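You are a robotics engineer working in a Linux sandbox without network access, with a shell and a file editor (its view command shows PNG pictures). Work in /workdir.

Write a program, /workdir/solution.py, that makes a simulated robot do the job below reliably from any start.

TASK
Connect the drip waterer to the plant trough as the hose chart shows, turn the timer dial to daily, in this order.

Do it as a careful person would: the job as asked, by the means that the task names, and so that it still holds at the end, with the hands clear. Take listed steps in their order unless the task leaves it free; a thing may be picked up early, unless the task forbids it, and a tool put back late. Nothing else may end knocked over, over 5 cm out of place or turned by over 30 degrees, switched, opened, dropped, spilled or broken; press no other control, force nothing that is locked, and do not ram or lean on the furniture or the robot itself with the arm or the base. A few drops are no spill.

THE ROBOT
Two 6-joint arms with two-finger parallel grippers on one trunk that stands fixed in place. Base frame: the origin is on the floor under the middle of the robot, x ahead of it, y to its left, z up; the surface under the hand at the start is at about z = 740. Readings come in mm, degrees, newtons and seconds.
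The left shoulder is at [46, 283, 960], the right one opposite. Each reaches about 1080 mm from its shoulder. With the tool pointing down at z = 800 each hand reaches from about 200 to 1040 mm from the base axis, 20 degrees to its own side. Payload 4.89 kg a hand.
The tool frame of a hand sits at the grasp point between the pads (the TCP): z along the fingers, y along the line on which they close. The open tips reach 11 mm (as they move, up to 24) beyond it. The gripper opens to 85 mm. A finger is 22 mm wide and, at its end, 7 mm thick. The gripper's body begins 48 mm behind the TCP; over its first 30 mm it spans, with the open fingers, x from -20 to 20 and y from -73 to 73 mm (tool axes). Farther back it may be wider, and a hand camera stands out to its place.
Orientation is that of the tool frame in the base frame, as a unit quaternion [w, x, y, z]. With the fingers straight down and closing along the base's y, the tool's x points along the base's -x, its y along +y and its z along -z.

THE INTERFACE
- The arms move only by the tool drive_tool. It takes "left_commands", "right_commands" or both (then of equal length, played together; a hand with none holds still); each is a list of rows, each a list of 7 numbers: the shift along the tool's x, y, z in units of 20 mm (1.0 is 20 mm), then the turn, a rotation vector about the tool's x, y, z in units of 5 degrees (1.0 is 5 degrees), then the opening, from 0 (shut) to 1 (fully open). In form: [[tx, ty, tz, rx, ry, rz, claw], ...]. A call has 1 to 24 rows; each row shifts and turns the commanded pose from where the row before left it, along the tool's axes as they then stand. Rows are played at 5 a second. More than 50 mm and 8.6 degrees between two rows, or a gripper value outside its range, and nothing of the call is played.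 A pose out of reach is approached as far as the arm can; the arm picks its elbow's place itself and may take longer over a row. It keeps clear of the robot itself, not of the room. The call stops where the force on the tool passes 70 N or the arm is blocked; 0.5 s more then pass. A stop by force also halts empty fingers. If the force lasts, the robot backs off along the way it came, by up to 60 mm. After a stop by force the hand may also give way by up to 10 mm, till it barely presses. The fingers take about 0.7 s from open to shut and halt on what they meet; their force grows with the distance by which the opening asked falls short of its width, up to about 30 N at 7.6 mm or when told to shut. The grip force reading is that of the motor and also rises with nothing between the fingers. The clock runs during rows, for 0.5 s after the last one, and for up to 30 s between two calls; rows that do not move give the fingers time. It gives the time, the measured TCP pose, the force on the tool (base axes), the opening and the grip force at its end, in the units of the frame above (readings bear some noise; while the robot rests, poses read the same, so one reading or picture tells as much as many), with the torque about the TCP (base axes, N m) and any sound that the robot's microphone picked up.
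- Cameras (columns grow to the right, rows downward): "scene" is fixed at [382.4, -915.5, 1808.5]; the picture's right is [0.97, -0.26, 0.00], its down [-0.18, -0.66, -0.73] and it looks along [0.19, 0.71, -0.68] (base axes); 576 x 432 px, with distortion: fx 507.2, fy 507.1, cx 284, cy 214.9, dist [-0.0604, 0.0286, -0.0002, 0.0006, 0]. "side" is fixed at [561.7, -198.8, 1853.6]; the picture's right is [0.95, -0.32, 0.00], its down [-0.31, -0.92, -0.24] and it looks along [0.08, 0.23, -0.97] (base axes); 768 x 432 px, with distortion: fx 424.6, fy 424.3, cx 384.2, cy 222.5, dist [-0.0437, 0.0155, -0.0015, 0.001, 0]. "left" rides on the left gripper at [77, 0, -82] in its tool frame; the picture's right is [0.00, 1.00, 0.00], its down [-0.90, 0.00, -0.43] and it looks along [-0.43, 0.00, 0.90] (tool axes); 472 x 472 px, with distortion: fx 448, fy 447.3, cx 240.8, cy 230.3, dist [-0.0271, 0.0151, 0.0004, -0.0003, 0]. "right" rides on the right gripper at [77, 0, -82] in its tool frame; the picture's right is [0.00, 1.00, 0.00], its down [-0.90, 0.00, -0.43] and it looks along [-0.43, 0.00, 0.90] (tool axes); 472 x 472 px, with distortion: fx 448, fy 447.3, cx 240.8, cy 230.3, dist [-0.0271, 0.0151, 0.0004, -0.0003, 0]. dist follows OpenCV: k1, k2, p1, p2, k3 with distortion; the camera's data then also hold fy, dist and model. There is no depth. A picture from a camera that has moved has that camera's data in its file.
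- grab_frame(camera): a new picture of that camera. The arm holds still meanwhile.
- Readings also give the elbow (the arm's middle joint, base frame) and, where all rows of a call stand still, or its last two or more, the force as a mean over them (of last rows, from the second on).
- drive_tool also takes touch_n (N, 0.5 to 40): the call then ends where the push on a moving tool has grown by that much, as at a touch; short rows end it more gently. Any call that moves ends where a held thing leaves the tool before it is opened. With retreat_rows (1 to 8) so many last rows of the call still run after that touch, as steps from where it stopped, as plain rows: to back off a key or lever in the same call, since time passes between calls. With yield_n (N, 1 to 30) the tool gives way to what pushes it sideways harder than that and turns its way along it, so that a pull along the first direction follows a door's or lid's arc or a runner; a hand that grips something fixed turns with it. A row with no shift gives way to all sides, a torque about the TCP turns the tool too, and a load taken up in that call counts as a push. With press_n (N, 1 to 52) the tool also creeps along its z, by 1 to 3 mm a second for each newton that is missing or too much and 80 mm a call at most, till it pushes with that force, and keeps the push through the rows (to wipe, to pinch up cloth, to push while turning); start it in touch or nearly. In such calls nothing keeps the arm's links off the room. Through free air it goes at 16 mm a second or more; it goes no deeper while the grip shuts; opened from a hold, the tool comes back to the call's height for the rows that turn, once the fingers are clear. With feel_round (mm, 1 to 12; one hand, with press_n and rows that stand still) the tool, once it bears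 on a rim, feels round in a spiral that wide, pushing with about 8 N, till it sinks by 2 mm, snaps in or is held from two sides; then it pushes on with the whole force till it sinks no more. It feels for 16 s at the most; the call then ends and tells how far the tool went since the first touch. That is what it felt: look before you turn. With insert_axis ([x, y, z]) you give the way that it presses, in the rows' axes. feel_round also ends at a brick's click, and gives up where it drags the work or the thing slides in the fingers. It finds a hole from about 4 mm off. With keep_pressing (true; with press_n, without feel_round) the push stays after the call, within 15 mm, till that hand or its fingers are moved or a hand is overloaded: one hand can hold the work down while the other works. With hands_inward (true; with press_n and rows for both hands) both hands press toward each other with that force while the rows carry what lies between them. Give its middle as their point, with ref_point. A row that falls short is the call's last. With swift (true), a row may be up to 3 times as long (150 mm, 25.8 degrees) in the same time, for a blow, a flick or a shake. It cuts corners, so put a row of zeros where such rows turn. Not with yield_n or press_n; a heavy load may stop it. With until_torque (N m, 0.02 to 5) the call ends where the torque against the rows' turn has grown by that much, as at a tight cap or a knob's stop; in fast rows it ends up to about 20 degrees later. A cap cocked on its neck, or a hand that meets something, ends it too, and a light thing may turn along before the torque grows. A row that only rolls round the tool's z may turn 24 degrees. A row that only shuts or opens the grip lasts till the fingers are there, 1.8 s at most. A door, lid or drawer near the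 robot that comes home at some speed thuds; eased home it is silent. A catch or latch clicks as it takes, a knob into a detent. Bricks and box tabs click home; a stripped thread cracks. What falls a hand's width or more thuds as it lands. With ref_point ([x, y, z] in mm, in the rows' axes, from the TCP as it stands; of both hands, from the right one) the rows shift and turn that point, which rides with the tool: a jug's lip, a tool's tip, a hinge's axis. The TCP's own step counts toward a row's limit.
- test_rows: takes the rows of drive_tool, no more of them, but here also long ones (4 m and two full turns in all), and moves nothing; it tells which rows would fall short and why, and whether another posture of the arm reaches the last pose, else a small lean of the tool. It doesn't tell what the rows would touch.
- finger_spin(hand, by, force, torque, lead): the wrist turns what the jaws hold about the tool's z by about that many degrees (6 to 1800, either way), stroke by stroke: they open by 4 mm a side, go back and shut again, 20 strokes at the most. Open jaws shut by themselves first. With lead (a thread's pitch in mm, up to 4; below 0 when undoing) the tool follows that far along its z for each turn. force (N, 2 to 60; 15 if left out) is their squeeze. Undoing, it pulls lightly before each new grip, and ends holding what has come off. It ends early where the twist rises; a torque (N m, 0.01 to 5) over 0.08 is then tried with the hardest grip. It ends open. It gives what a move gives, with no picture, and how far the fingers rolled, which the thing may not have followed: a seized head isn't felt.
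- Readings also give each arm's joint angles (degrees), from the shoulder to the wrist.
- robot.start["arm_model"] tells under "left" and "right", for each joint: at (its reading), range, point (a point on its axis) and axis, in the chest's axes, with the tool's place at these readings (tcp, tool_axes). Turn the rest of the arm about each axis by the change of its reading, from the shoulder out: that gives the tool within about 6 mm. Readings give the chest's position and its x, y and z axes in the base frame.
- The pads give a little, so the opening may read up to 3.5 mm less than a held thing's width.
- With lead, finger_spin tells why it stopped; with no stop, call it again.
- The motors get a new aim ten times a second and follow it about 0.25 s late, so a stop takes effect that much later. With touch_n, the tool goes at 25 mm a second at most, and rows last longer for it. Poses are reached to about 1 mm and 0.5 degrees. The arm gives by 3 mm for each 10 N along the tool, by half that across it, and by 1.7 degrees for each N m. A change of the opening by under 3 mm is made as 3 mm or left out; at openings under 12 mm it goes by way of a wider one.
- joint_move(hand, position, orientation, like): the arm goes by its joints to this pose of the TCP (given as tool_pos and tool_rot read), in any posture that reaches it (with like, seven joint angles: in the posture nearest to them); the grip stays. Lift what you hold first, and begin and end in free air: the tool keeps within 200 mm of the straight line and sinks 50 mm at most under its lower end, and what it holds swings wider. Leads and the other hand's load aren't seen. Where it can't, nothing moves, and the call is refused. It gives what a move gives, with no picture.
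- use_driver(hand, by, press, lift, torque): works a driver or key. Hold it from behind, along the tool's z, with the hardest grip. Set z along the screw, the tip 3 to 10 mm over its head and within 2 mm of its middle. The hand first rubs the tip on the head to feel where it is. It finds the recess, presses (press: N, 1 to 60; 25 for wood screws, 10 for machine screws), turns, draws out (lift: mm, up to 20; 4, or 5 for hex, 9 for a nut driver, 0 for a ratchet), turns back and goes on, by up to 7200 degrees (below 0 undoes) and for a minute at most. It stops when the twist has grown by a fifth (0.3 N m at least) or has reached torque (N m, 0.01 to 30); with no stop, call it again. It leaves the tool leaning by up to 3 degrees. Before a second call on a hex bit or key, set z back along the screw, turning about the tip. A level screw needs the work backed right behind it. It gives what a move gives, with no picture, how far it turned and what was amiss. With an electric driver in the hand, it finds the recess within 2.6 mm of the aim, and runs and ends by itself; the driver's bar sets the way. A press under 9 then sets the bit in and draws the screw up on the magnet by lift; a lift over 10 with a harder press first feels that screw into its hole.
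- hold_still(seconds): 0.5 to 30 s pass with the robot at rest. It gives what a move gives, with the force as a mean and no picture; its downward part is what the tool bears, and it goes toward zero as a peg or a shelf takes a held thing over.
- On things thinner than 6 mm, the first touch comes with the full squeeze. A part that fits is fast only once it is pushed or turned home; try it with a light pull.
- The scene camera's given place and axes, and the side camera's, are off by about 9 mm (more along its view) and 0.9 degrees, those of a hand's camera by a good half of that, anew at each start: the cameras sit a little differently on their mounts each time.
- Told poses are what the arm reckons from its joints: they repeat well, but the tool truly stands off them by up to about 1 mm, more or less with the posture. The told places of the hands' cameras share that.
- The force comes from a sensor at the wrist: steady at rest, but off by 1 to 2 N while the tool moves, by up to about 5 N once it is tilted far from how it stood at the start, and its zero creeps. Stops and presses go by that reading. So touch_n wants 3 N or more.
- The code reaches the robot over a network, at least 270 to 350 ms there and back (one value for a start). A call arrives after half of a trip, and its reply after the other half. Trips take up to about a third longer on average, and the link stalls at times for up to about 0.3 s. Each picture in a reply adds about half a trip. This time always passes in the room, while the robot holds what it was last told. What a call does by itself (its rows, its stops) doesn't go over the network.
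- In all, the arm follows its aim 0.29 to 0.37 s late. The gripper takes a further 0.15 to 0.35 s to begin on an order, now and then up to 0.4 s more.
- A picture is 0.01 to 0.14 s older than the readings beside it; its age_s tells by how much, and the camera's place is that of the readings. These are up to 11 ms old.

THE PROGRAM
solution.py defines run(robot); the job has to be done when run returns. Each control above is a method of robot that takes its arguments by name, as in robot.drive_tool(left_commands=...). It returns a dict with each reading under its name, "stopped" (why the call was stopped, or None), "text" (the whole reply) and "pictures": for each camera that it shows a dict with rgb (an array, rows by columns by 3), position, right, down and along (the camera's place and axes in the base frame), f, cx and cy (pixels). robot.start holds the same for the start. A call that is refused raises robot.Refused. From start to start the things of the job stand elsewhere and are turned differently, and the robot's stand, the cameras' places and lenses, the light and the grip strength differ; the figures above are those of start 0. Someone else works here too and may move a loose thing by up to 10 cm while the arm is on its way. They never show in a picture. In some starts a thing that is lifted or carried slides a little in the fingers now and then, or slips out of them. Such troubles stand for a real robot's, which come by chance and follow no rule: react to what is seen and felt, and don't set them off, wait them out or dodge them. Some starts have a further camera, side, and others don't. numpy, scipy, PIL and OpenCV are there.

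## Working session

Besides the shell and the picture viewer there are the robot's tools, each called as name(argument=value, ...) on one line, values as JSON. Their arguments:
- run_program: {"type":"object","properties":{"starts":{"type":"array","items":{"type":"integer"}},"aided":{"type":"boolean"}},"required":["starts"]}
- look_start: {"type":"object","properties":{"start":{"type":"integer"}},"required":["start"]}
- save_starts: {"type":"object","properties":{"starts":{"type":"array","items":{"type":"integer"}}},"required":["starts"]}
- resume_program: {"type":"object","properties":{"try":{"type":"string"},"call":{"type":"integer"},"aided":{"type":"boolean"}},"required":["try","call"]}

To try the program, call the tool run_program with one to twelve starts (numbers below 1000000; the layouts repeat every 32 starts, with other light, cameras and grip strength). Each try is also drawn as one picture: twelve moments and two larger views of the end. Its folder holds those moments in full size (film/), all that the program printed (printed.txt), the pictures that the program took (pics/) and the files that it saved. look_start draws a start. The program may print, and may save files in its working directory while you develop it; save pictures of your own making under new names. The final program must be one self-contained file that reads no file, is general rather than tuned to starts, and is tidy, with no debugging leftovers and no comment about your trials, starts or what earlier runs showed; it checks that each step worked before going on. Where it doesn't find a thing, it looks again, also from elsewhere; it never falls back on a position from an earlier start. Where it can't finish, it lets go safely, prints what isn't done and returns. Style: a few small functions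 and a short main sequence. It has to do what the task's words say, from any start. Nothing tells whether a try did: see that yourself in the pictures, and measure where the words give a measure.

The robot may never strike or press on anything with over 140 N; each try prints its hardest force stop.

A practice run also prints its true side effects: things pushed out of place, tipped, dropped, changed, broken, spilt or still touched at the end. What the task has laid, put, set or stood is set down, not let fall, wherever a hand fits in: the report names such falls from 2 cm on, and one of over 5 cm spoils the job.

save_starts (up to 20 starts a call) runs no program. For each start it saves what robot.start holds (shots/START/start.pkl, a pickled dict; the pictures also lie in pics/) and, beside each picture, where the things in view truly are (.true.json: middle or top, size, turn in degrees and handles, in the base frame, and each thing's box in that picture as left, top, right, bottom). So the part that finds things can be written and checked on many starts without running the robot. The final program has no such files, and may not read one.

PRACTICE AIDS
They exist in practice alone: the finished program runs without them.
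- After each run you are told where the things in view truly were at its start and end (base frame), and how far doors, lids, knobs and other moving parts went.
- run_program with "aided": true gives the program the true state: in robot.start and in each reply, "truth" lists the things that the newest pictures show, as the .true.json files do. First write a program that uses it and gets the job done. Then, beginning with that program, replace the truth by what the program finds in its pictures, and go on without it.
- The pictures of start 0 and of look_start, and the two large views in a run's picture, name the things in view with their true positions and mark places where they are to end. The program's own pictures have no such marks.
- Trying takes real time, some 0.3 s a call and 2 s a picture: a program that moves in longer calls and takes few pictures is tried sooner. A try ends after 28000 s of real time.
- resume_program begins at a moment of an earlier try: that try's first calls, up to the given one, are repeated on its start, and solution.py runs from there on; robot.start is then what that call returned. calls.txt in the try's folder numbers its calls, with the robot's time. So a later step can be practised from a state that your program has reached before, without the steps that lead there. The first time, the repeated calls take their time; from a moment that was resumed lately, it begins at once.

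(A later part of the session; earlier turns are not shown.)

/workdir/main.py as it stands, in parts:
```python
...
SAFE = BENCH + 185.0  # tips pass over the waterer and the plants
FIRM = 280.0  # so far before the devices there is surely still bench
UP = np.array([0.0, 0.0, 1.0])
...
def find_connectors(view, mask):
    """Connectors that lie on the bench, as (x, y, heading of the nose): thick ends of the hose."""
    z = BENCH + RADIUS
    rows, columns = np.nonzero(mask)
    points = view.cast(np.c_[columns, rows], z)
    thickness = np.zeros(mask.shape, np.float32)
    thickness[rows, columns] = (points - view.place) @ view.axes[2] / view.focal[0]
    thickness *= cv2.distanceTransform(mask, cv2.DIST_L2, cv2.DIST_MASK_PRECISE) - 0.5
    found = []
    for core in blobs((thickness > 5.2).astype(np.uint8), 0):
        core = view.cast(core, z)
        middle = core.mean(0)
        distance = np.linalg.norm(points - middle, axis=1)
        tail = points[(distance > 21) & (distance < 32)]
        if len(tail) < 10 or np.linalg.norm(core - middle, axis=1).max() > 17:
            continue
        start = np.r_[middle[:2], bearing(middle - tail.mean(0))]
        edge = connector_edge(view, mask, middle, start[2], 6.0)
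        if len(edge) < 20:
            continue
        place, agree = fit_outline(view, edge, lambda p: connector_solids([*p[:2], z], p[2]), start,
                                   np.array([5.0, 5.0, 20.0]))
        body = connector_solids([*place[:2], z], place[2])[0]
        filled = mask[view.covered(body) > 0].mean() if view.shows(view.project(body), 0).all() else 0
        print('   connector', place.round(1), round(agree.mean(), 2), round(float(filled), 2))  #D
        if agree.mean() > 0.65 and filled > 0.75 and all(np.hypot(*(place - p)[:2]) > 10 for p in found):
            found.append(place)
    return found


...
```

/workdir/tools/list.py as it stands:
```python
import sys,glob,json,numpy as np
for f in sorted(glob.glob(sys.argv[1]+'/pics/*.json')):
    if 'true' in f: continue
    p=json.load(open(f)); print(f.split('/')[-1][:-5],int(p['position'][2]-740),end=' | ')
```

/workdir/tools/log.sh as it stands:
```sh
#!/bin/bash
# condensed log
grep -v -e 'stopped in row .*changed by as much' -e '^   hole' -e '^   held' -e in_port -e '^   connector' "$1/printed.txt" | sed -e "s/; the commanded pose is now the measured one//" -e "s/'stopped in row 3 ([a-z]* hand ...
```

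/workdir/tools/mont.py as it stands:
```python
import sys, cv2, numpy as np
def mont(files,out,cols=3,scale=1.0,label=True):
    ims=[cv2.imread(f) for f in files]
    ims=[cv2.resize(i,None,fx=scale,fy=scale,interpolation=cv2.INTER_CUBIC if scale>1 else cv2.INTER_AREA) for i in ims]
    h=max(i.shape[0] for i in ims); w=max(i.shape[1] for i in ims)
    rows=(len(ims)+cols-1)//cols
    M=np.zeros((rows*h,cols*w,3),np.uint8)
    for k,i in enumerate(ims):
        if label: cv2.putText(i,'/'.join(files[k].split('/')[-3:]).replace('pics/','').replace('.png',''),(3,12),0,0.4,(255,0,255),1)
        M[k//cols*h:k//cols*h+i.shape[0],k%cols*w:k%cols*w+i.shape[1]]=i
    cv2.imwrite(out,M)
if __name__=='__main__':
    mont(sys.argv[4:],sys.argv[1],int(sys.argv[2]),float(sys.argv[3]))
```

```bash
cd /workdir && tools/log.sh runs/020_start25 170 | grep -v '^   test' | head -60; grep -c '^   test' runs/020_start25/printed.txt;  python3 tools/list.py runs/020_start25
```

```text
SURVEY trough {'blue', 'red'} 452.6
   locate trough [ 509.3 -506.5   -1.3    1. ] moved [ 0.3  1.1 -0.1] 1.0 438
   order {'yellow': 300}
   SHIFT yellow right [ 253. -371.  745. -108.   25.    0.] 0 0   [ 408. -402.  791.  -81.   25.    0.] end [ 253. -371. -108.] True
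   close hose [-0.6 10.8  0.   0.   0.   0. ] -74.0 7.7 140.8
Trying again: the yellow hose does not lie free where it was seen.
SURVEY trough {'blue', 'red'} 488.8
   locate trough [ 509.2 -506.5   -1.3    0.6] moved [-0.1 -0.1 -0. ] 1.0 437
   order {'yellow': 300}
   SHIFT yellow right [ 251. -375.  745. -110.   25.    0.] 0 0   [ 407. -406.  791.  -81.   25.    0.] end [ 251. -375. -110.] True
   close hose [ 0.6 14.6  0.   0.   0.   0. ] -72.0 8.0 139.6
Trying again: the yellow hose does not lie free where it was seen.
SURVEY trough {'blue', 'red'} 526.0
   locate trough [ 509.3 -506.3   -1.3    1.2] moved [0.2 0.3 0. ] 1.0 435
   order {'yellow': 300}
   SHIFT yellow right [ 252. -373.  745. -134.   25.    0.] 0 -25   [ 407. -404.  791. -106.   25.    0.] end [ 252. -373. -109.] True
   close hose [ 6.2 10.4  0.   0.   0.   0. ] -9.0 -0.2 118.4
   pinch: touched -1.6
SURVEY trough {'blue', 'red'} 607.4
   locate trough [ 509.  -506.3   -1.4    1. ] moved [-0.3  0.  -0. ] 1.0 441
   order {'yellow': -110}
   plan yellow right [ 394. -591.  743.   97.   15.    0.] room 69.1 gap 35.6
   PLUG yellow right goal [-90. -95.  51.] [15. -0.]
Trying again: the yellow connector does not lie free where it was seen.
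SURVEY trough {'blue', 'red'} 628.6
   locate trough [ 509.6 -506.6   -1.4    0.6] moved [ 0.6 -0.4  0. ] 1.0 434
   order {'yellow': -110}
   plan yellow right [ 397. -599.  743.  -69.   15.    0.] room 73.1 gap 41.4
   PLUG yellow right goal [-90. -95.  51.] [15. -0.]
   close look [-0.7  0.9  0.   0.4  0.   0. ] room 100.0
   pinch: touched -0.8
   PUSH yellow trough 0 19 tilt [22.1 -0.1] went 17.8 snap [17.8  0.1 -0.5] [-10.9   1.9  -1. ]
the work on the trough did not come off
28
244_right 459 | 247_right 458 | 252_right 459 | 265_right 126 | 270_right 458 | 274_right 458 | 279_right 458 | 287_right 127 | 293_right 458 | 296_right 458 | 301_right 458 | 322_right 127 | 336_right 457 | 341_right 144 | 346_right 459 | 350_right 143 | 358_right 132 | 360_right 101 | 
```

View /workdir/runs/020_start25/film.png

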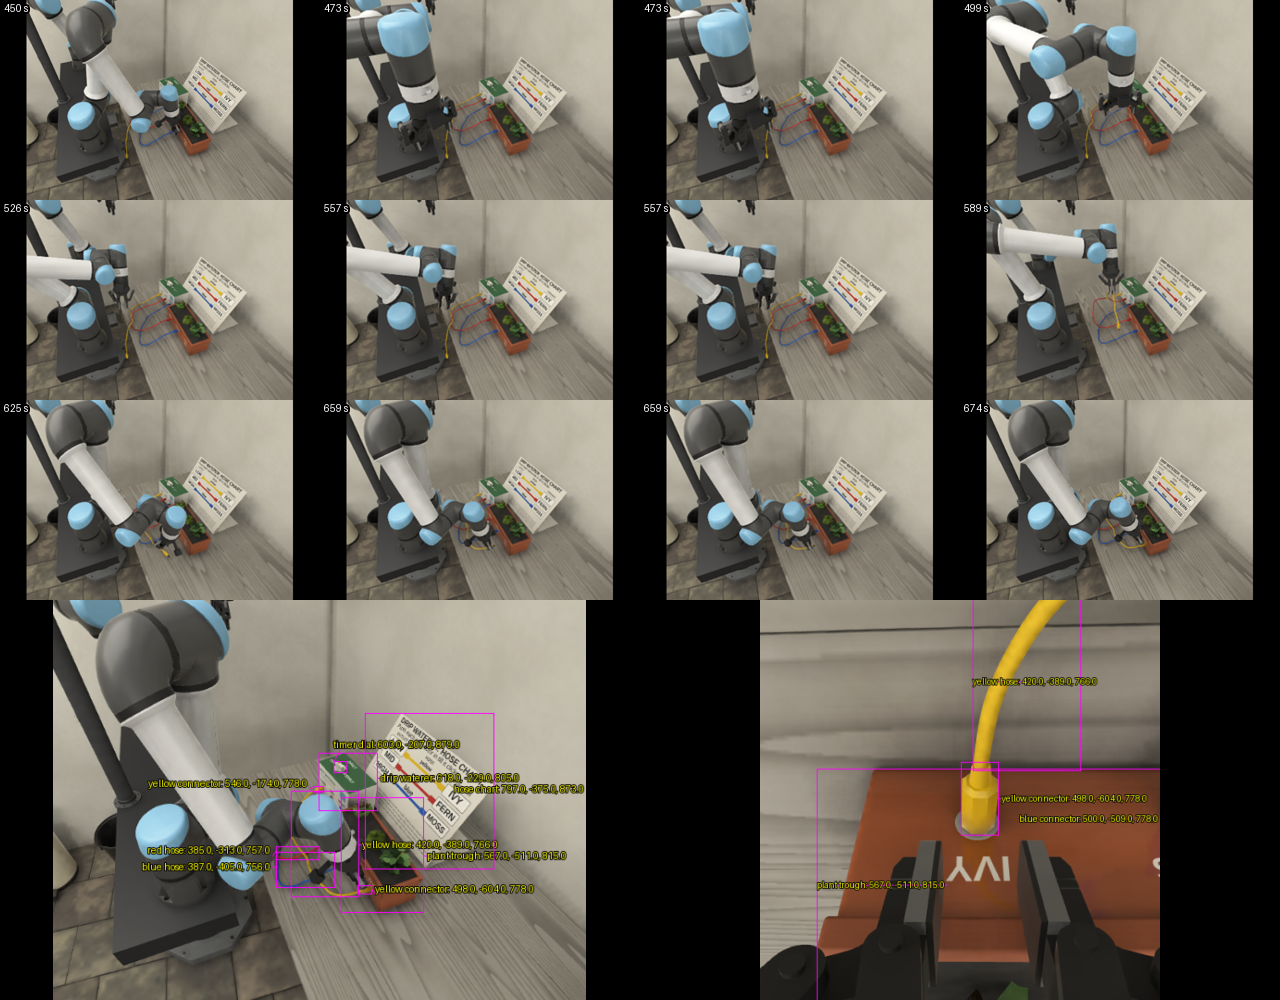

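```bash
cd /workdir && P=runs/020_start25/pics && python3 tools/mont.py view/a.png 3 1.0 $P/252_right.png $P/265_right.png $P/322_right.png $P/336_right.png $P/341_right.png $P/346_right.png
```

```text
(no output)
```

View /workdir/view/a.png

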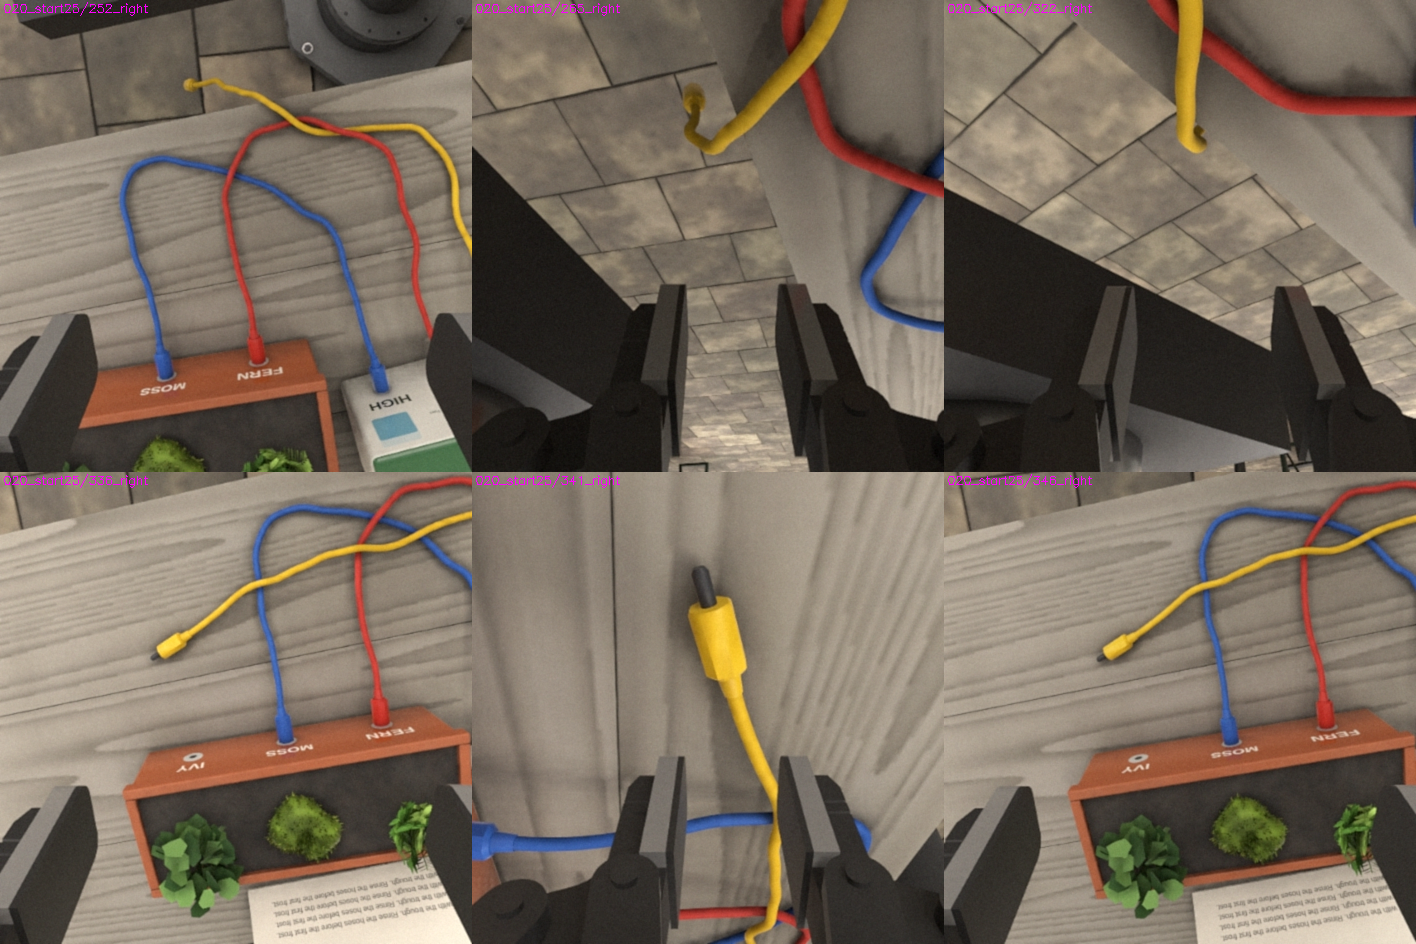

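```bash
cd /workdir && python3 - <<'EOF'
s=open('main.py').read()
old='''        if agree.mean() > 0.65 and filled > 0.75 and all(np.hypot(*(place - p)[:2]) > 10 for p in found):
            found.append(place)
    return found
'''
new='''        if agree.mean() > 0.65 and filled > 0.75:
            found.append((agree.mean() * filled, place))
    places = [place for _, place in sorted(found, key=lambda item: -item[0])]
    return [place for rank, place in enumerate(places) if all(np.hypot(*(place - p)[:2]) > 35 for p in places[:rank])]
'''
assert old in s
s=s.replace(old,new).replace("FIRM = 280.0","FIRM = 270.0")
open('main.py','w').write(s)
EOF
cp main.py solution.py; python3 -m py_compile solution.py
```

```text
(no output)
```

run_program(starts=[57,60,33,39,34,45])

```text
start 57: the program ran to its end; ended at 492 s after 225 calls; force stops 0; side effects: none; picture: runs/021_start57/film.png
truly, at the start (base frame, mm): yellow hose middle [430.0, -302.0, 744.0]; yellow connector middle [472.0, -16.0, 747.0], turned -19.0 degrees; yellow connector middle [389.0, -587.0, 747.0], turned -16.0 degrees; red hose middle [386.0, -361.0, 744.0]; red connector middle [431.0, -76.0, 747.0], turned -13.0 degrees; red connector middle [342.0, -646.0, 747.0], turned -16.0 degrees; blue hose middle [480.0, -449.0, 744.0]; blue connector middle [481.0, -161.0, 747.0], turned -12.0 degrees; blue connector middle [489.0, -737.0, 747.0], turned -9.0 degrees; timer dial middle [603.0, -207.0, 879.0], turned to 0.0 degrees (shut 0.0, open 180.0); drip waterer middle [618.0, -229.0, 805.0], turned -85.0 degrees
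truly, at the end (base frame, mm): yellow hose middle [421.0, -389.0, 759.0]; yellow connector middle [546.0, -174.0, 778.0], turned -119.0 degrees; yellow connector middle [498.0, -604.0, 778.0], turned 65.0 degrees; red hose middle [384.0, -312.0, 758.0]; red connector middle [552.0, -235.0, 778.0], turned -107.0 degrees; red connector middle [502.0, -414.0, 778.0], turned -88.0 degrees; blue hose middle [395.0, -433.0, 757.0]; blue connector middle [557.0, -297.0, 778.0], turned 97.0 degrees; blue connector middle [500.0, -509.0, 778.0], turned 93.0 degrees; timer dial middle [603.0, -207.0, 879.0], turned to 90.0 degrees (shut 0.0, open 180.0); drip waterer middle [618.0, -229.0, 805.0], turned -85.0 degrees; hose chart middle [797.0, -375.0, 873.0], turned -89.0 degrees; plant trough middle [566.0, -511.0, 815.0], turned -91.0 degrees
truly, parts that move: timer dial turns from 0 (shut) to 180 (open) degrees: 0 at the start, 0 to 90 on the way, 90 at the end; kit box lid flap turns from 90 (shut) to 0 (open) degrees: 0 at the start, 0 to 0 on the way, 0 at the end; kit box left lid wing turns from 90 (shut) to 0 (open) degrees: 0 at the start, 0 to 0 on the way, 0 at the end; kit box lid turns from 90 (shut) to 0 (open) degrees: 0 at the start, 0 to 0 on the way, 0 at the end; kit box right lid wing turns from 90 (shut) to 0 (open) degrees: 0 at the start, 0 to 0 on the way, 0 at the end
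 1.0 0.93
   order {'yellow': -132, 'blue': -70}
   plan yellow right [ 379. -625.  743.  -77.   15.    0.] room 30.5 gap 61.6
   PLUG yellow right goal [-90. -95.  51.] [15. -0.]
   connector [ 379.4 -628.2  -76.1] 1.0 0.96
   close look [-0.3  0.2  0.   0.7  0.   0. ] room 31.6
   pinch: touched -0.2
   held width 14.8
   held yellow expected [1.8 0.  3.7 0. ] seat [3.1 0.9 3.8 0.1] 0.95 0.32 0.94
   hole IVY 0.99 0.21 [-1.6  0.4]
   held yellow expected [3.2 0.  3.7 0. ] seat [ 3.3  1.4  3.6 -0.3] 0.98 0.33 0.93
   hole IVY 0.99 0.25 [0.4 0. ]
   PUSH yellow trough 0 19 tilt [14.8  0.3] went 15.9 snap [15.9  0.1 -0.6] [-12.2   1.6   1.5]
SURVEY trough {'yellow', 'red'} 399.7
   locate trough [ 510.2 -506.8   -1.4    2. ] moved [-0.3  1.4 -0. ] 1.0 447
   in_port yellow True 0.89
   in_port red True 0.9
   in_port blue True 0.0
   connector [ 515.7 -752.7  -64.6] 1.0 0.0
   connector [ 515.6 -754.   -63.9] 1.0 0.96
   order {'blue': -71}
   plan blue right [ 514. -751.  743.  -64.   15.    0.] room 100.0 gap 14.9
   PLUG blue right goal [-90.   0.  51.] [15. -0.]
   connector [ 515.3 -752.7  -64.3] 1.0 0.94
   close look [-0.2  1.3  0.  -0.4  0.   0. ] room 100.0
   pinch: touched -0.2
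   held width 15.1
   held blue expected [1.6 0.  3.6 0. ] seat [2.4 0.5 3.6 0.1] 0.79 0.28 0.74
   hole MOSS 0.99 0.17 [-2.  0.]
   held blue expected [2.4 0.  3.6 0. ] seat [2.6 0.7 3.6 0.1] 0.83 0.29 0.63
   hole MOSS 0.98 0.26 [0.4 0. ]
   PUSH blue trough 0 19 tilt [14.7  0.1] went 15.6 snap [15.6  0.8  0.3] [-16.6   0.2   2.2]
SURVEY trough {'yellow', 'red', 'blue'} 457.8
   locate trough [ 510.3 -506.6   -1.4    2. ] moved [ 0.2  1.5 -0. ] 1.0 425
   in_port yellow True 0.88
   in_port red True 0.86
   in_port blue True 0.83
SURVEY waterer {'yellow', 'red', 'blue'} 460.8
   locate waterer [ 562.7 -231.5    5.    -2.7] moved [-0.  0. -0.] 1.0 618
   in_port yellow True 0.92
   in_port red True 0.89
   in_port blue True 0.92
   locate waterer [ 562.3 -231.8    5.2   -1.6] moved [-0.4 -0.3  0.1] 1.0 953
   dial [10.43 -0.24  0.  ] (2.874638080596924, 14.7444486618042) 0.350528253827207
   held width 11.9
       482.6 right [ 605.3 -206.2  878.6    5.4    0.1   -0.2] [10.2 -3.1  0. ] ['heard: click']
   turned [10.2 -3.1  0. ] [ 0.03 -0.03  0.04]
   locate waterer [ 562.3 -231.7    5.2   -1.9] moved [ 0.   0.1 -0. ] 1.0 952
   dial [11.93 -0.65  0.  ] (15.244793891906738, 2.85797381401062) 89.21499554689285
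Done: the three hoses are connected and the timer is at daily.

start 60: the program ran to its end; ended at 678 s after 296 calls; force stops 0; side effects: none; picture: runs/021_start60/film.png
truly, at the start (base frame, mm): yellow hose middle [738.0, -113.0, 744.0]; yellow connector middle [547.0, 101.0, 747.0], turned 38.0 degrees; yellow connector middle [901.0, -351.0, 747.0], turned 30.0 degrees; red hose middle [583.0, -177.0, 744.0]; red connector middle [367.0, 14.0, 747.0], turned 44.0 degrees; red connector middle [800.0, -367.0, 747.0], turned 41.0 degrees; blue hose middle [632.0, -47.0, 745.0]; blue connector middle [419.0, 148.0, 747.0], turned 29.0 degrees; blue connector middle [860.0, -222.0, 748.0], turned 105.0 degrees; timer dial middle [615.0, 193.0, 879.0], turned to 0.0 degrees (shut 0.0, open 180.0); drip waterer middle [642.0, 193.0, 805.0], turned -28.0 degrees
truly, at the end (base frame, mm): yellow hose middle [618.0, -80.0, 756.0]; yellow connector middle [557.0, 163.0, 778.0], turned -180.0 degrees; yellow connector middle [825.0, -164.0, 778.0], turned 144.0 degrees; red hose middle [555.0, -32.0, 759.0]; red connector middle [611.0, 134.0, 778.0], turned -42.0 degrees; red connector middle [715.0, -10.0, 778.0], turned 121.0 degrees; blue hose middle [618.0, -91.0, 758.0]; blue connector middle [666.0, 106.0, 778.0], turned 153.0 degrees; blue connector middle [770.0, -87.0, 778.0], turned -25.0 degrees; timer dial middle [615.0, 193.0, 879.0], turned to 89.9 degrees (shut 0.0, open 180.0); drip waterer middle [642.0, 193.0, 805.0], turned -28.0 degrees; hose chart middle [916.0, 209.0, 873.0], turned -45.0 degrees; plant trough middle [824.0, -48.0, 815.0], turned -55.0 degrees
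truly, parts that move: timer dial turns from 0 (shut) to 180 (open) degrees: 0 at the start, 0 to 89.9 on the way, 89.9 at the end; kit box lid flap turns from 90 (shut) to 0 (open) degrees: 0 at the start, 0 to 0 on the way, 0 at the end; kit box left lid wing turns from 90 (shut) to 0 (open) degrees: 0 at the start, 0 to 0 on the way, 0 at the end; kit box lid turns from 90 (shut) to 0 (open) degrees: 0 at the start, 0 to 0 on the way, 0 at the end; kit box right lid wing turns from 90 (shut) to 0 (open) degrees: 0 at the start, 0 to 0 on the way, 0 at the end
 15.    0.] room 100.0 gap -0.4
   PLUG yellow right goal [-90. -95.  51.] [ 9. -0.]
   connector [ 861.5 -273.1  -40.5] 1.0 0.0
Trying again: the yellow connector does not lie free where it was seen.
SURVEY trough {'red', 'blue'} 551.6
   locate trough [775.8 -79.   35.3   1.7] moved [-0.1 -0.1  0. ] 0.99 453
   in_port yellow True 0.0
   in_port red True 0.89
   in_port blue True 0.85
   connector [ 861.4 -273.2  -41.1] 1.0 0.95
   order {'yellow': -78}
   SHIFT yellow right [ 861. -273.  740.  -66.    0.    0.] 0 -25   [ 809. -310.  740.  -41.    0.    0.] end [ 861. -273.  -41.] False
   close hose [-1.  -0.1  0.   0.   0.   0. ] 0.0 100.0 14.5
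   pinch: touched -1.2
   held width 14.8
SURVEY trough {'red', 'blue'} 592.6
   locate trough [776.3 -78.9  35.5   1.9] moved [0.5 0.1 0.2] 1.0 451
   in_port yellow True 0.0
   in_port red True 0.88
   in_port blue True 0.85
   connector [ 811.3 -311.   -44.3] 1.0 0.95
   order {'yellow': -126}
   plan yellow right [ 809. -309.  743.  -44.   15.    0.] room 100.0 gap 42.7
   PLUG yellow right goal [-90. -95.  51.] [15. -0.]
   connector [ 810.7 -311.1  -44. ] 0.97 0.95
   close look [-0.6 -0.1  0.   0.3  0.   0. ] room 100.0
   pinch: touched -0.1
   held width 14.8
   held yellow expected [1.7 0.  3.8 0. ] seat [3.6 2.  4.3 1.1] 0.77 0.26 0.93
   hole IVY 0.98 0.22 [-0.8  0. ]
   held yellow expected [3.7 0.  4.3 0. ] seat [ 3.7  1.5  4.2 -0. ] 0.8 0.28 0.92
   hole IVY 0.98 0.29 [0.  0.4]
   PUSH yellow trough 0 19 tilt [14.4  0.1] went 15.0 snap [15.   0.3  0.2] [-16.7  -8.4   4.9]
SURVEY trough {'yellow', 'red', 'blue'} 639.4
   locate trough [775.7 -79.6  35.6   1.5] moved [-1.8 -0.2  0.1] 0.99 436
   in_port yellow True 0.91
   in_port red True 0.88
   in_port blue True 0.84
SURVEY waterer {'yellow', 'red', 'blue'} 642.2
   locate waterer [615.7 146.9  62.4  -3.4] moved [0.2 0.2 0. ] 1.0 598
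   in_port yellow True 0.94
   in_port red True 0.91
   in_port blue True 0.93
   locate waterer [616.  145.4  62.5  -1.8] moved [ 0.3 -1.4  0.1] 1.0 949
   dial [10.61 -0.2   0.  ] (2.3070454597473145, 14.802627563476562) 0.38670452629827423
   held width 12.0
       668.4 left [614.5 193.1 878.8  62.5  -0.2  -0.1] [ 1.  -3.7  0. ] ['heard: click']
   turned [ 1.  -3.7  0. ] [-0.39  0.04 -0.02]
   locate waterer [615.8 145.5  62.5  -1.7] moved [-0.2  0.  -0. ] 1.0 947
   dial [11.69 -0.48  0.  ] (15.316658020019531, 2.8715484142303467) 89.56254450077267
Done: the three hoses are connected and the timer is at daily.

start 33: the program ran to its end; ended at 1016 s after 457 calls; force stops 0; side effects: none; picture: runs/021_start33/film.png
truly, at the start (base frame, mm): yellow hose middle [572.0, 119.0, 744.0]; yellow connector middle [404.0, 354.0, 747.0], turned 26.0 degrees; yellow connector middle [726.0, -126.0, 747.0], turned 11.0 degrees; red hose middle [547.0, 19.0, 744.0]; red connector middle [335.0, 214.0, 747.0], turned 40.0 degrees; red connector middle [759.0, -178.0, 747.0], turned 32.0 degrees; blue hose middle [610.0, 63.0, 753.0]; blue connector middle [368.0, 220.0, 747.0], turned -127.0 degrees; blue connector middle [845.0, -102.0, 747.0], turned 52.0 degrees; timer dial middle [571.0, 307.0, 879.0], turned to 0.0 degrees (shut 0.0, open 180.0); drip waterer middle [598.0, 307.0, 805.0], turned -27.0 degrees; hose chart middle [843.0, 408.0, 873.0], turned -48.0 degrees
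truly, at the end (base frame, mm): yellow hose middle [604.0, 43.0, 762.0]; yellow connector middle [513.0, 276.0, 778.0], turned -169.0 degrees; yellow connector middle [827.0, -22.0, 778.0], turned 86.0 degrees; red hose middle [587.0, 49.0, 763.0]; red connector middle [568.0, 247.0, 778.0], turned 165.0 degrees; red connector middle [686.0, 103.0, 778.0], turned 139.0 degrees; blue hose middle [602.0, 19.0, 757.0]; blue connector middle [623.0, 220.0, 778.0], turned 154.0 degrees; blue connector middle [757.0, 40.0, 777.0], turned 28.0 degrees; timer dial middle [571.0, 307.0, 879.0], turned to 89.8 degrees (shut 0.0, open 180.0); drip waterer middle [598.0, 307.0, 805.0], turned -27.0 degrees; hose chart middle [843.0, 408.0, 873.0], turned -48.0 degrees; plant trough middle [801.0, 90.0, 815.0], turned -42.0 degrees
truly, parts that move: timer dial turns from 0 (shut) to 180 (open) degrees: 0 at the start, 0 to 89.8 on the way, 89.8 at the end; kit box lid flap turns from 90 (shut) to 0 (open) degrees: 0 at the start, 0 to 0 on the way, 0 at the end; kit box left lid wing turns from 90 (shut) to 0 (open) degrees: 0 at the start, 0 to 0 on the way, 0 at the end; kit box lid turns from 90 (shut) to 0 (open) degrees: 0 at the start, 0 to 0 on the way, 0 at the end; kit box right lid wing turns from 90 (shut) to 0 (open) degrees: 0 at the start, 0 to 0 on the way, 0 at the end
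. 152.   0.   0.] end [ 622. -193.  -46.] True
   close hose [-0.5 -0.6  0.   0.   0.   0. ] -6.0 32.5 161.9
   pinch: touched -0.1
   held width 5.2
SURVEY trough {'blue', 'yellow'} 879.8
   locate trough [763.5  50.1  48.4   1.8] moved [ 0.  -0.2 -0. ] 1.0 425
   in_port yellow True 0.91
   in_port red False 0.0
   in_port blue True 0.85
   connector [ 845.3 -102.9  -11.6] 1.0 0.93
   order {'red': -109}
   plan red right [ 842. -102.  743.  -12.   15.    0.] room 36.6 gap 5.2
   SHIFT red right [ 845. -103.  740.   13.    0.    0.] 0 25   [ 786. -157.  740.  -12.    0.    0.] end [ 845. -103.  -12.] False
   close hose [-0.4  2.3  0.   0.   0.   0. ] 0.0 42.0 6.3
   pinch: touched -1.7
   held width 14.8
SURVEY trough {'blue', 'yellow'} 921.6
   locate trough [763.3  50.2  48.4   1.6] moved [-0.1  0.1 -0. ] 1.0 430
   in_port yellow True 0.94
   in_port red True 0.0
   in_port blue True 0.85
   connector [ 809.8 -168.7  -28.2] 1.0 0.93
   order {'red': -154}
   plan red right [ 807. -167.  743.  -28.   15.    0.] room 77.7 gap 42.4
   PLUG red right goal [-90.  95.  51.] [15. -0.]
   connector [ 810.2 -168.   -27.3] 0.97 0.93
   close look [0.4 0.6 0.  0.9 0.  0. ] room 100.0
   pinch: touched -0.8
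   held width 14.8
   held red expected [1.9 0.  3.8 0. ] seat [ 4.8 -0.   3.6 -0.6] 0.74 0.3 0.84
   hole FERN 0.99 0.18 [-1.2  0.4]
   held red expected [4.7 0.  3.7 0. ] seat [ 4.8 -0.6  3.6 -0.2] 0.75 0.32 0.85
   hole FERN 0.97 0.19 [0.  0.4]
   PUSH red trough 0 19 tilt [15.7 -0.2] went 15.7 snap [15.7 -0.9  0.4] [-10.1 -10.2   3.5]
SURVEY trough {'blue', 'red', 'yellow'} 976.8
   locate trough [763.5  50.2  48.5   1.7] moved [-1.7 -0.   0.1] 0.99 403
   in_port yellow True 0.92
   in_port red False 0.89
   in_port blue True 0.85
SURVEY waterer {'blue', 'red', 'yellow'} 980.1
   locate waterer [572.7 259.1  63.1  -1.8] moved [-0.2  0.1  0. ] 1.0 638
   in_port yellow True 0.9
   in_port red True 0.89
   in_port blue True 0.91
   locate waterer [573.4 258.8  63.2  -1.4] moved [ 0.7 -0.3  0.2] 1.0 965
   dial [10.86 -0.31  0.  ] (2.8284618854522705, 15.053500175476074) 0.33775322359457505
   held width 11.9
       1006.3 left [571.9 308.  878.6  63.4   0.1  -0.1] [4.7 4.  0.6] ['heard: click']
   turned [4.7 4.  0.6] [ 0.27 -0.06  0.  ]
   locate waterer [573.3 258.8  63.1  -1.1] moved [-0.1  0.  -0.1] 1.0 964
   dial [11.46 -0.64  0.  ] (15.013365745544434, 2.82924747467041) 89.4551136949371
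Done: the three hoses are connected and the timer is at daily.

start 39: the program ran to its end; ended at 596 s after 268 calls; force stops 0; side effects: none; picture: runs/021_start39/film.png
truly, at the start (base frame, mm): yellow hose middle [573.0, 103.0, 744.0]; yellow connector middle [360.0, 295.0, 747.0], turned 31.0 degrees; yellow connector middle [782.0, -92.0, 747.0], turned 35.0 degrees; red hose middle [627.0, 7.0, 745.0]; red connector middle [490.0, 258.0, 748.0], turned 101.0 degrees; red connector middle [798.0, -226.0, 747.0], turned 23.0 degrees; blue hose middle [769.0, 77.0, 744.0]; blue connector middle [588.0, 301.0, 747.0], turned 33.0 degrees; blue connector middle [951.0, -147.0, 747.0], turned 30.0 degrees; timer dial middle [683.0, 337.0, 879.0], turned to 0.0 degrees (shut 0.0, open 180.0); drip waterer middle [709.0, 327.0, 805.0], turned -50.0 degrees
truly, at the end (base frame, mm): yellow hose middle [713.0, 116.0, 763.0]; yellow connector middle [618.0, 332.0, 778.0], turned -136.0 degrees; yellow connector middle [945.0, 36.0, 778.0], turned -24.0 degrees; red hose middle [633.0, 135.0, 759.0]; red connector middle [657.0, 285.0, 778.0], turned -174.0 degrees; red connector middle [819.0, 178.0, 778.0], turned 102.0 degrees; blue hose middle [700.0, 65.0, 755.0]; blue connector middle [697.0, 237.0, 778.0], turned -153.0 degrees; blue connector middle [882.0, 107.0, 778.0], turned -88.0 degrees; timer dial middle [683.0, 337.0, 879.0], turned to 89.8 degrees (shut 0.0, open 180.0); drip waterer middle [709.0, 327.0, 805.0], turned -50.0 degrees; hose chart middle [987.0, 351.0, 873.0], turned -45.0 degrees; plant trough middle [932.0, 151.0, 815.0], turned -48.0 degrees
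truly, parts that move: timer dial turns from 0 (shut) to 180 (open) degrees: 0 at the start, 0 to 89.8 on the way, 89.8 at the end; kit box lid flap turns from 90 (shut) to 0 (open) degrees: 0 at the start, 0 to 0 on the way, 0 at the end; kit box right lid wing turns from 90 (shut) to 0 (open) degrees: 0 at the start, 0 to 0 on the way, 0 at the end; kit box lid turns from 90 (shut) to 0 (open) degrees: 0 at the start, 0 to 0 on the way, 0 at the end; kit box left lid wing turns from 90 (shut) to 0 (open) degrees: 0 at the start, 0 to 0 on the way, 0 at the end
ts end 
   test right [875. 101. 928.  42.   9.   0.] row 4: joint 3 at its end 
   test right [875. 101. 928.  42.   9.   0.] row 4: joint 3 at its end 
   test right [910.  62. 919.  42.  15.  20.] row 4: joint 3 at its end 
   test right [910.  62. 919.  42.  15.  20.] row 4: joint 3 at its end 
   SHIFT blue right [996. -95. 745.  -3.  25.   0.] 0 0   [ 858. -109.  745.   -3.   25.    0.] end [996. -95.  -3.] False
   close hose [-1.2 -0.2  0.   0.   0.   0. ] 1.0 100.0 30.4
   pinch: touched -0.5
   held width 14.8
SURVEY trough {'red', 'yellow'} 493.4
   locate trough [888.9 116.4  41.5  -1.4] moved [-0.3 -0.2 -0. ] 1.0 414
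   in_port yellow True 0.86
   in_port red True 0.81
   in_port blue True 0.0
   connector [ 863.2 -124.1   -0.9] 1.0 0.95
   connector [684.5 242.7  43.6] 0.81 0.74
   order {'blue': -264}
   plan blue right [ 860. -124.  743.   -1.   15.    0.] room 96.1 gap 87.8
   test right [875. 101. 928.  42.  15.   0.] row 12: joint 3 at its end 
   test right [875. 101. 928.  42.  15.   0.] row 12: joint 3 at its end 
   PLUG blue right goal [-90.  -0.  51.] [25. -0.]
   connector [ 862.9 -124.6    0.2] 0.97 0.93
   close look [-0.2 -0.6  0.   1.2  0.   0. ] room 100.0
   pinch: touched -0.3
   held width 14.8
   held blue expected [2.5 0.  2.3 0. ] seat [ 2.8 -0.9  2.3  2.4] 0.64 0.31 0.65
   hole MOSS 0.97 0.21 [-3.2 -0.4]
   held blue expected [2.9 0.  2.2 0. ] seat [ 4.  -0.8  2.  -0.7] 0.61 0.29 0.64
   hole MOSS 0.98 0.25 [0.  0.4]
   PUSH blue trough 0 19 tilt [23.3 -0. ] went 16.8 snap [16.8 -0.6 -0.4] [ 0.9  0.2 -0.9]
SURVEY trough {'red', 'blue', 'yellow'} 553.5
   locate trough [889.1 116.5  41.5  -1.3] moved [-1.8  2.9 -0. ] 1.0 401
   in_port yellow True 0.81
   in_port red True 0.82
   in_port blue True 0.76
SURVEY waterer {'red', 'blue', 'yellow'} 563.6
   locate waterer [664.8 292.2  39.4  -1.6] moved [-0.   0.1  0. ] 1.0 477
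   in_port yellow True 0.88
   in_port red True 0.9
   in_port blue True 0.88
   locate waterer [665.3 292.3  39.5  -0.9] moved [0.5 0.1 0. ] 1.0 901
   dial [10.85 -0.54  0.  ] (3.01484751701355, 15.430903434753418) 0.11609833463867858
   held width 12.0
       585.7 left [684.3 337.8 878.5  39.8   0.2  -0.3] [5.6 1.6 0. ] ['heard: click']
   turned [5.6 1.6 0. ] [-0.16  0.    0.04]
   locate waterer [665.4 292.4  39.5  -1. ] moved [0.1 0.  0. ] 1.0 905
   dial [11.63 -0.79  0.  ] (15.310620307922363, 2.990919589996338) 89.25689541830144
Done: the three hoses are connected and the timer is at daily.

start 34: the program ran to its end; ended at 466 s after 193 calls; force stops 0; side effects: none; picture: runs/021_start34/film.png
truly, at the start (base frame, mm): yellow hose middle [418.0, -316.0, 745.0]; yellow connector middle [439.0, -30.0, 747.0], turned -6.0 degrees; yellow connector middle [369.0, -599.0, 748.0], turned 88.0 degrees; red hose middle [354.0, -463.0, 744.0]; red connector middle [337.0, -175.0, 747.0], turned -4.0 degrees; red connector middle [375.0, -751.0, 747.0], turned -4.0 degrees; blue hose middle [377.0, -343.0, 744.0]; blue connector middle [346.0, -56.0, 747.0], turned -2.0 degrees; blue connector middle [420.0, -628.0, 747.0], turned -1.0 degrees; timer dial middle [551.0, -213.0, 879.0], turned to 0.0 degrees (shut 0.0, open 180.0)
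truly, at the end (base frame, mm): yellow hose middle [400.0, -413.0, 757.0]; yellow connector middle [492.0, -186.0, 778.0], turned -124.0 degrees; yellow connector middle [508.0, -619.0, 778.0], turned 89.0 degrees; red hose middle [357.0, -343.0, 758.0]; red connector middle [503.0, -247.0, 778.0], turned 117.0 degrees; red connector middle [499.0, -429.0, 778.0], turned 52.0 degrees; blue hose middle [371.0, -443.0, 757.0]; blue connector middle [514.0, -308.0, 778.0], turned 101.0 degrees; blue connector middle [503.0, -524.0, 778.0], turned 137.0 degrees; timer dial middle [551.0, -213.0, 879.0], turned to 89.6 degrees (shut 0.0, open 180.0); drip waterer middle [568.0, -235.0, 805.0], turned -80.0 degrees; hose chart middle [791.0, -342.0, 873.0], turned -91.0 degrees; plant trough middle [570.0, -521.0, 815.0], turned -87.0 degrees
truly, parts that move: timer dial turns from 0 (shut) to 180 (open) degrees: 0 at the start, 0 to 89.6 on the way, 89.6 at the end; kit box lid flap turns from 90 (shut) to 0 (open) degrees: 0 at the start, 0 to 0 on the way, 0 at the end; kit box left lid wing turns from 90 (shut) to 0 (open) degrees: 0 at the start, 0 to 0 on the way, 0 at the end; kit box lid turns from 90 (shut) to 0 (open) degrees: 0 at the start, 0 to 0 on the way, 0 at the end; kit box right lid wing turns from 90 (shut) to 0 (open) degrees: 0 at the start, 0 to 0 on the way, 0 at the end
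0.99 0.97
   connector [ 461.6 -738.   -66.7] 1.0 0.95
   order {'yellow': -150, 'blue': -126}
   plan yellow right [ 387. -678.  743.  -75.   15.    0.] room 21.4 gap 68.2
   PLUG yellow right goal [-90. -95.  51.] [15. -0.]
   connector [ 386.6 -681.2  -75.8] 0.99 0.94
   close look [-0.7  0.4  0.  -0.9  0.   0. ] room 20.3
   pinch: touched -0.3
   held width 15.2
   held yellow expected [1.4 0.  3.9 0. ] seat [4.6 0.7 4.  0.3] 0.96 0.35 0.93
   hole IVY 0.98 0.2 [-1.2  0.8]
   held yellow expected [4.6 0.  4.  0. ] seat [4.8 1.  4.1 0.1] 1.01 0.35 0.93
   hole IVY 0.98 0.24 [0. 0.]
   PUSH yellow trough 0 19 tilt [14.7 -0.1] went 15.8 snap [15.8 -0.4 -0.1] [-14.5  -1.4   1.6]
SURVEY trough {'red', 'yellow'} 363.8
   locate trough [ 514.9 -521.     3.     1.6] moved [-1.   1.1  0. ] 1.0 451
   in_port yellow True 0.91
   in_port red True 0.87
   in_port blue True 0.0
   connector [ 462.4 -736.7  -54.9] 1.0 0.94
   order {'blue': -151}
   plan blue right [ 460. -734.  743.  -55.   15.    0.] room 87.5 gap 14.3
   PLUG blue right goal [-90.   0.  51.] [15. -0.]
   connector [ 461.7 -736.5  -55.4] 0.99 0.94
   close look [-0.6  0.2  0.  -0.5  0.   0. ] room 100.0
   pinch: touched -0.6
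   held width 14.8
   held blue expected [2.2 0.  4.2 0. ] seat [3.1 0.9 4.3 2.8] 0.91 0.3 0.81
   hole MOSS 0.98 0.22 [-1.2  0. ]
   held blue expected [3.3 0.  4.1 0. ] seat [4.1 1.  4.  0.6] 0.89 0.3 0.73
   hole MOSS 0.97 0.29 [0.  0.4]
   PUSH blue trough 0 19 tilt [11.7  0.2] went 16.7 snap [16.7  0.2  0.9] [-11.6   0.7   2.9]
SURVEY trough {'red', 'yellow', 'blue'} 415.5
   locate trough [ 515.  -520.9    3.     1.6] moved [-0.9  1.   0. ] 1.0 427
   in_port yellow True 0.91
   in_port red True 0.88
   in_port blue True 0.83
SURVEY waterer {'red', 'yellow', 'blue'} 418.6
   locate waterer [ 514.  -244.    10.3   -1.9] moved [-0.1  0.1  0. ] 1.0 611
   in_port yellow True 0.9
   in_port red True 0.88
   in_port blue True 0.9
   locate waterer [ 515.5 -242.9   10.6   -1.6] moved [1.6 1.1 0.3] 1.0 973
   dial [10.73 -0.49  0.  ] (2.8055784702301025, 15.472733497619629) 0.353439344607267
   held width 12.2
       456.0 right [ 552.5 -212.8  877.1   10.8   -0.1   -0.1] [-5.1 -2.7 -0.6] ['heard: click']
   turned [-5.1 -2.7 -0.6] [-0.12  0.39  0.01]
   locate waterer [ 515.4 -242.7   10.6   -1.6] moved [-0.2  0.3  0. ] 1.0 973
   dial [11.79 -0.52  0.  ] (15.445374488830566, 2.800727128982544) 88.78294587503376
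Done: the three hoses are connected and the timer is at daily.

start 45: the program ran to its end; ended at 429 s after 196 calls; force stops 0; side effects: none; picture: runs/021_start45/film.png
truly, at the start (base frame, mm): yellow hose middle [456.0, -602.0, 746.0]; yellow connector middle [405.0, -320.0, 747.0], turned -5.0 degrees; yellow connector middle [505.0, -884.0, 747.0], turned -171.0 degrees; red hose middle [357.0, -441.0, 744.0]; red connector middle [381.0, -153.0, 747.0], turned -9.0 degrees; red connector middle [334.0, -728.0, 747.0], turned -12.0 degrees; blue hose middle [476.0, -521.0, 745.0]; blue connector middle [446.0, -234.0, 747.0], turned -167.0 degrees; blue connector middle [521.0, -805.0, 748.0], turned 33.0 degrees; timer dial middle [561.0, -339.0, 879.0], turned to 0.0 degrees (shut 0.0, open 180.0); drip waterer middle [572.0, -364.0, 805.0], turned -95.0 degrees
truly, at the end (base frame, mm): yellow hose middle [427.0, -520.0, 758.0]; yellow connector middle [511.0, -297.0, 778.0], turned -171.0 degrees; yellow connector middle [523.0, -743.0, 778.0], turned 82.0 degrees; red hose middle [378.0, -448.0, 759.0]; red connector middle [505.0, -358.0, 778.0], turned -136.0 degrees; red connector middle [536.0, -554.0, 778.0], turned 66.0 degrees; blue hose middle [376.0, -536.0, 756.0]; blue connector middle [500.0, -420.0, 778.0], turned 124.0 degrees; blue connector middle [530.0, -649.0, 778.0], turned 80.0 degrees; timer dial middle [561.0, -339.0, 879.0], turned to 89.8 degrees (shut 0.0, open 180.0); drip waterer middle [572.0, -364.0, 805.0], turned -95.0 degrees; plant trough middle [596.0, -653.0, 815.0], turned -94.0 degrees; hose chart middle [831.0, -622.0, 873.0], turned -91.0 degrees
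truly, parts that move: timer dial turns from 0 (shut) to 180 (open) degrees: 0 at the start, 0 to 89.8 on the way, 89.8 at the end; kit box lid flap turns from 90 (shut) to 0 (open) degrees: 0 at the start, 0 to 0 on the way, 0 at the end; kit box left lid wing turns from 90 (shut) to 0 (open) degrees: 0 at the start, 0 to 0 on the way, 0 at the end; kit box lid turns from 90 (shut) to 0 (open) degrees: 0 at the start, 0 to 0 on the way, 0 at the end
0.98
   connector [ 376.6 -831.4  -74.1] 1.0 0.92
   order {'blue': -214, 'yellow': -109}
   plan blue right [ 376. -828.  743.  -74.   15.    0.] room 45.8 gap 87.8
   PLUG blue right goal [-90.  -0.  51.] [15. -0.]
   connector [ 375.8 -830.6  -73.8] 1.0 0.93
   close look [-0.8  0.8  0.   0.3  0.   0. ] room 45.4
   pinch: touched -0.2
   held width 14.8
   held blue expected [1.7 0.  3.8 0. ] seat [3.2 0.8 3.8 0.7] 0.9 0.28 0.81
   hole MOSS 0.98 0.24 [-1.2  0. ]
   held blue expected [3.3 0.  3.7 0. ] seat [ 3.   1.   4.  -0.4] 0.96 0.29 0.79
   hole MOSS 0.98 0.3 [0. 0.]
   PUSH blue trough 0 19 tilt [14.6  0.6] went 15.2 snap [15.2  0.2 -0.2] [-2.1 -1.  -1. ]
SURVEY trough {'red', 'blue'} 349.8
   locate trough [ 540.  -646.4   -4.     1.3] moved [-0.2  1.5 -0. ] 1.0 414
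   in_port yellow True 0.0
   in_port red False 0.9
   in_port blue True 0.88
   connector [ 441.9 -783.4  -88.1] 1.0 0.98
   order {'yellow': -109}
   plan yellow right [ 442. -780.  743.  -88.   15.    0.] room 100.0 gap 18.3
   PLUG yellow right goal [-90. -95.  51.] [15. -0.]
   connector [ 441.1 -782.2  -88.4] 0.98 0.95
   close look [-0.8  1.2  0.  -0.3  0.   0. ] room 100.0
   pinch: touched -0.2
   held width 15.1
   held yellow expected [2.4 0.  3.9 0. ] seat [4.7 0.9 3.9 0.3] 1.04 0.33 0.95
   hole IVY 0.98 0.24 [-1.6  0.4]
   held yellow expected [4.7 0.  3.9 0. ] seat [4.6 1.  3.9 0. ] 1.07 0.34 0.95
   hole IVY 0.98 0.28 [0. 0.]
   PUSH yellow trough 0 19 tilt [14.8 -0.1] went 16.0 snap [16.  -0.3  0.6] [-2.5  0.1 -0.5]
SURVEY trough {'yellow', 'red', 'blue'} 393.9
   locate trough [ 540.1 -646.7   -3.8    1.5] moved [-0.   1.1  0.2] 1.0 396
   in_port yellow True 0.92
   in_port red False 0.88
   in_port blue True 0.83
SURVEY waterer {'red', 'yellow', 'blue'} 396.8
   locate waterer [ 515.6 -357.    -5.4   -0.7] moved [ 0.1 -0.1  0. ] 1.0 390
   in_port yellow True 0.89
   in_port red True 0.89
   in_port blue True 0.9
   locate waterer [ 516.6 -357.3   -5.3   -1.5] moved [ 1.  -0.3  0.1] 1.0 956
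   dial [10.42 -0.73  0.  ] (15.250481605529785, 2.8665366172790527) -0.19191119564737846
   held width 12.0
       419.5 right [ 563.  -339.   877.9   -5.     0.3   -0.1] [ 4.5 -3.9  0.2] ['heard: click']
   turned [ 4.5 -3.9  0.2] [-0.24 -0.46  0.03]
   locate waterer [ 516.7 -357.4   -5.3   -1.5] moved [ 0.  -0.1 -0. ] 1.0 959
   dial [11.7  -0.83  0.  ] (3.405738592147827, 15.100702285766602) 88.80306085458926
Done: the three hoses are connected and the timer is at daily.
```

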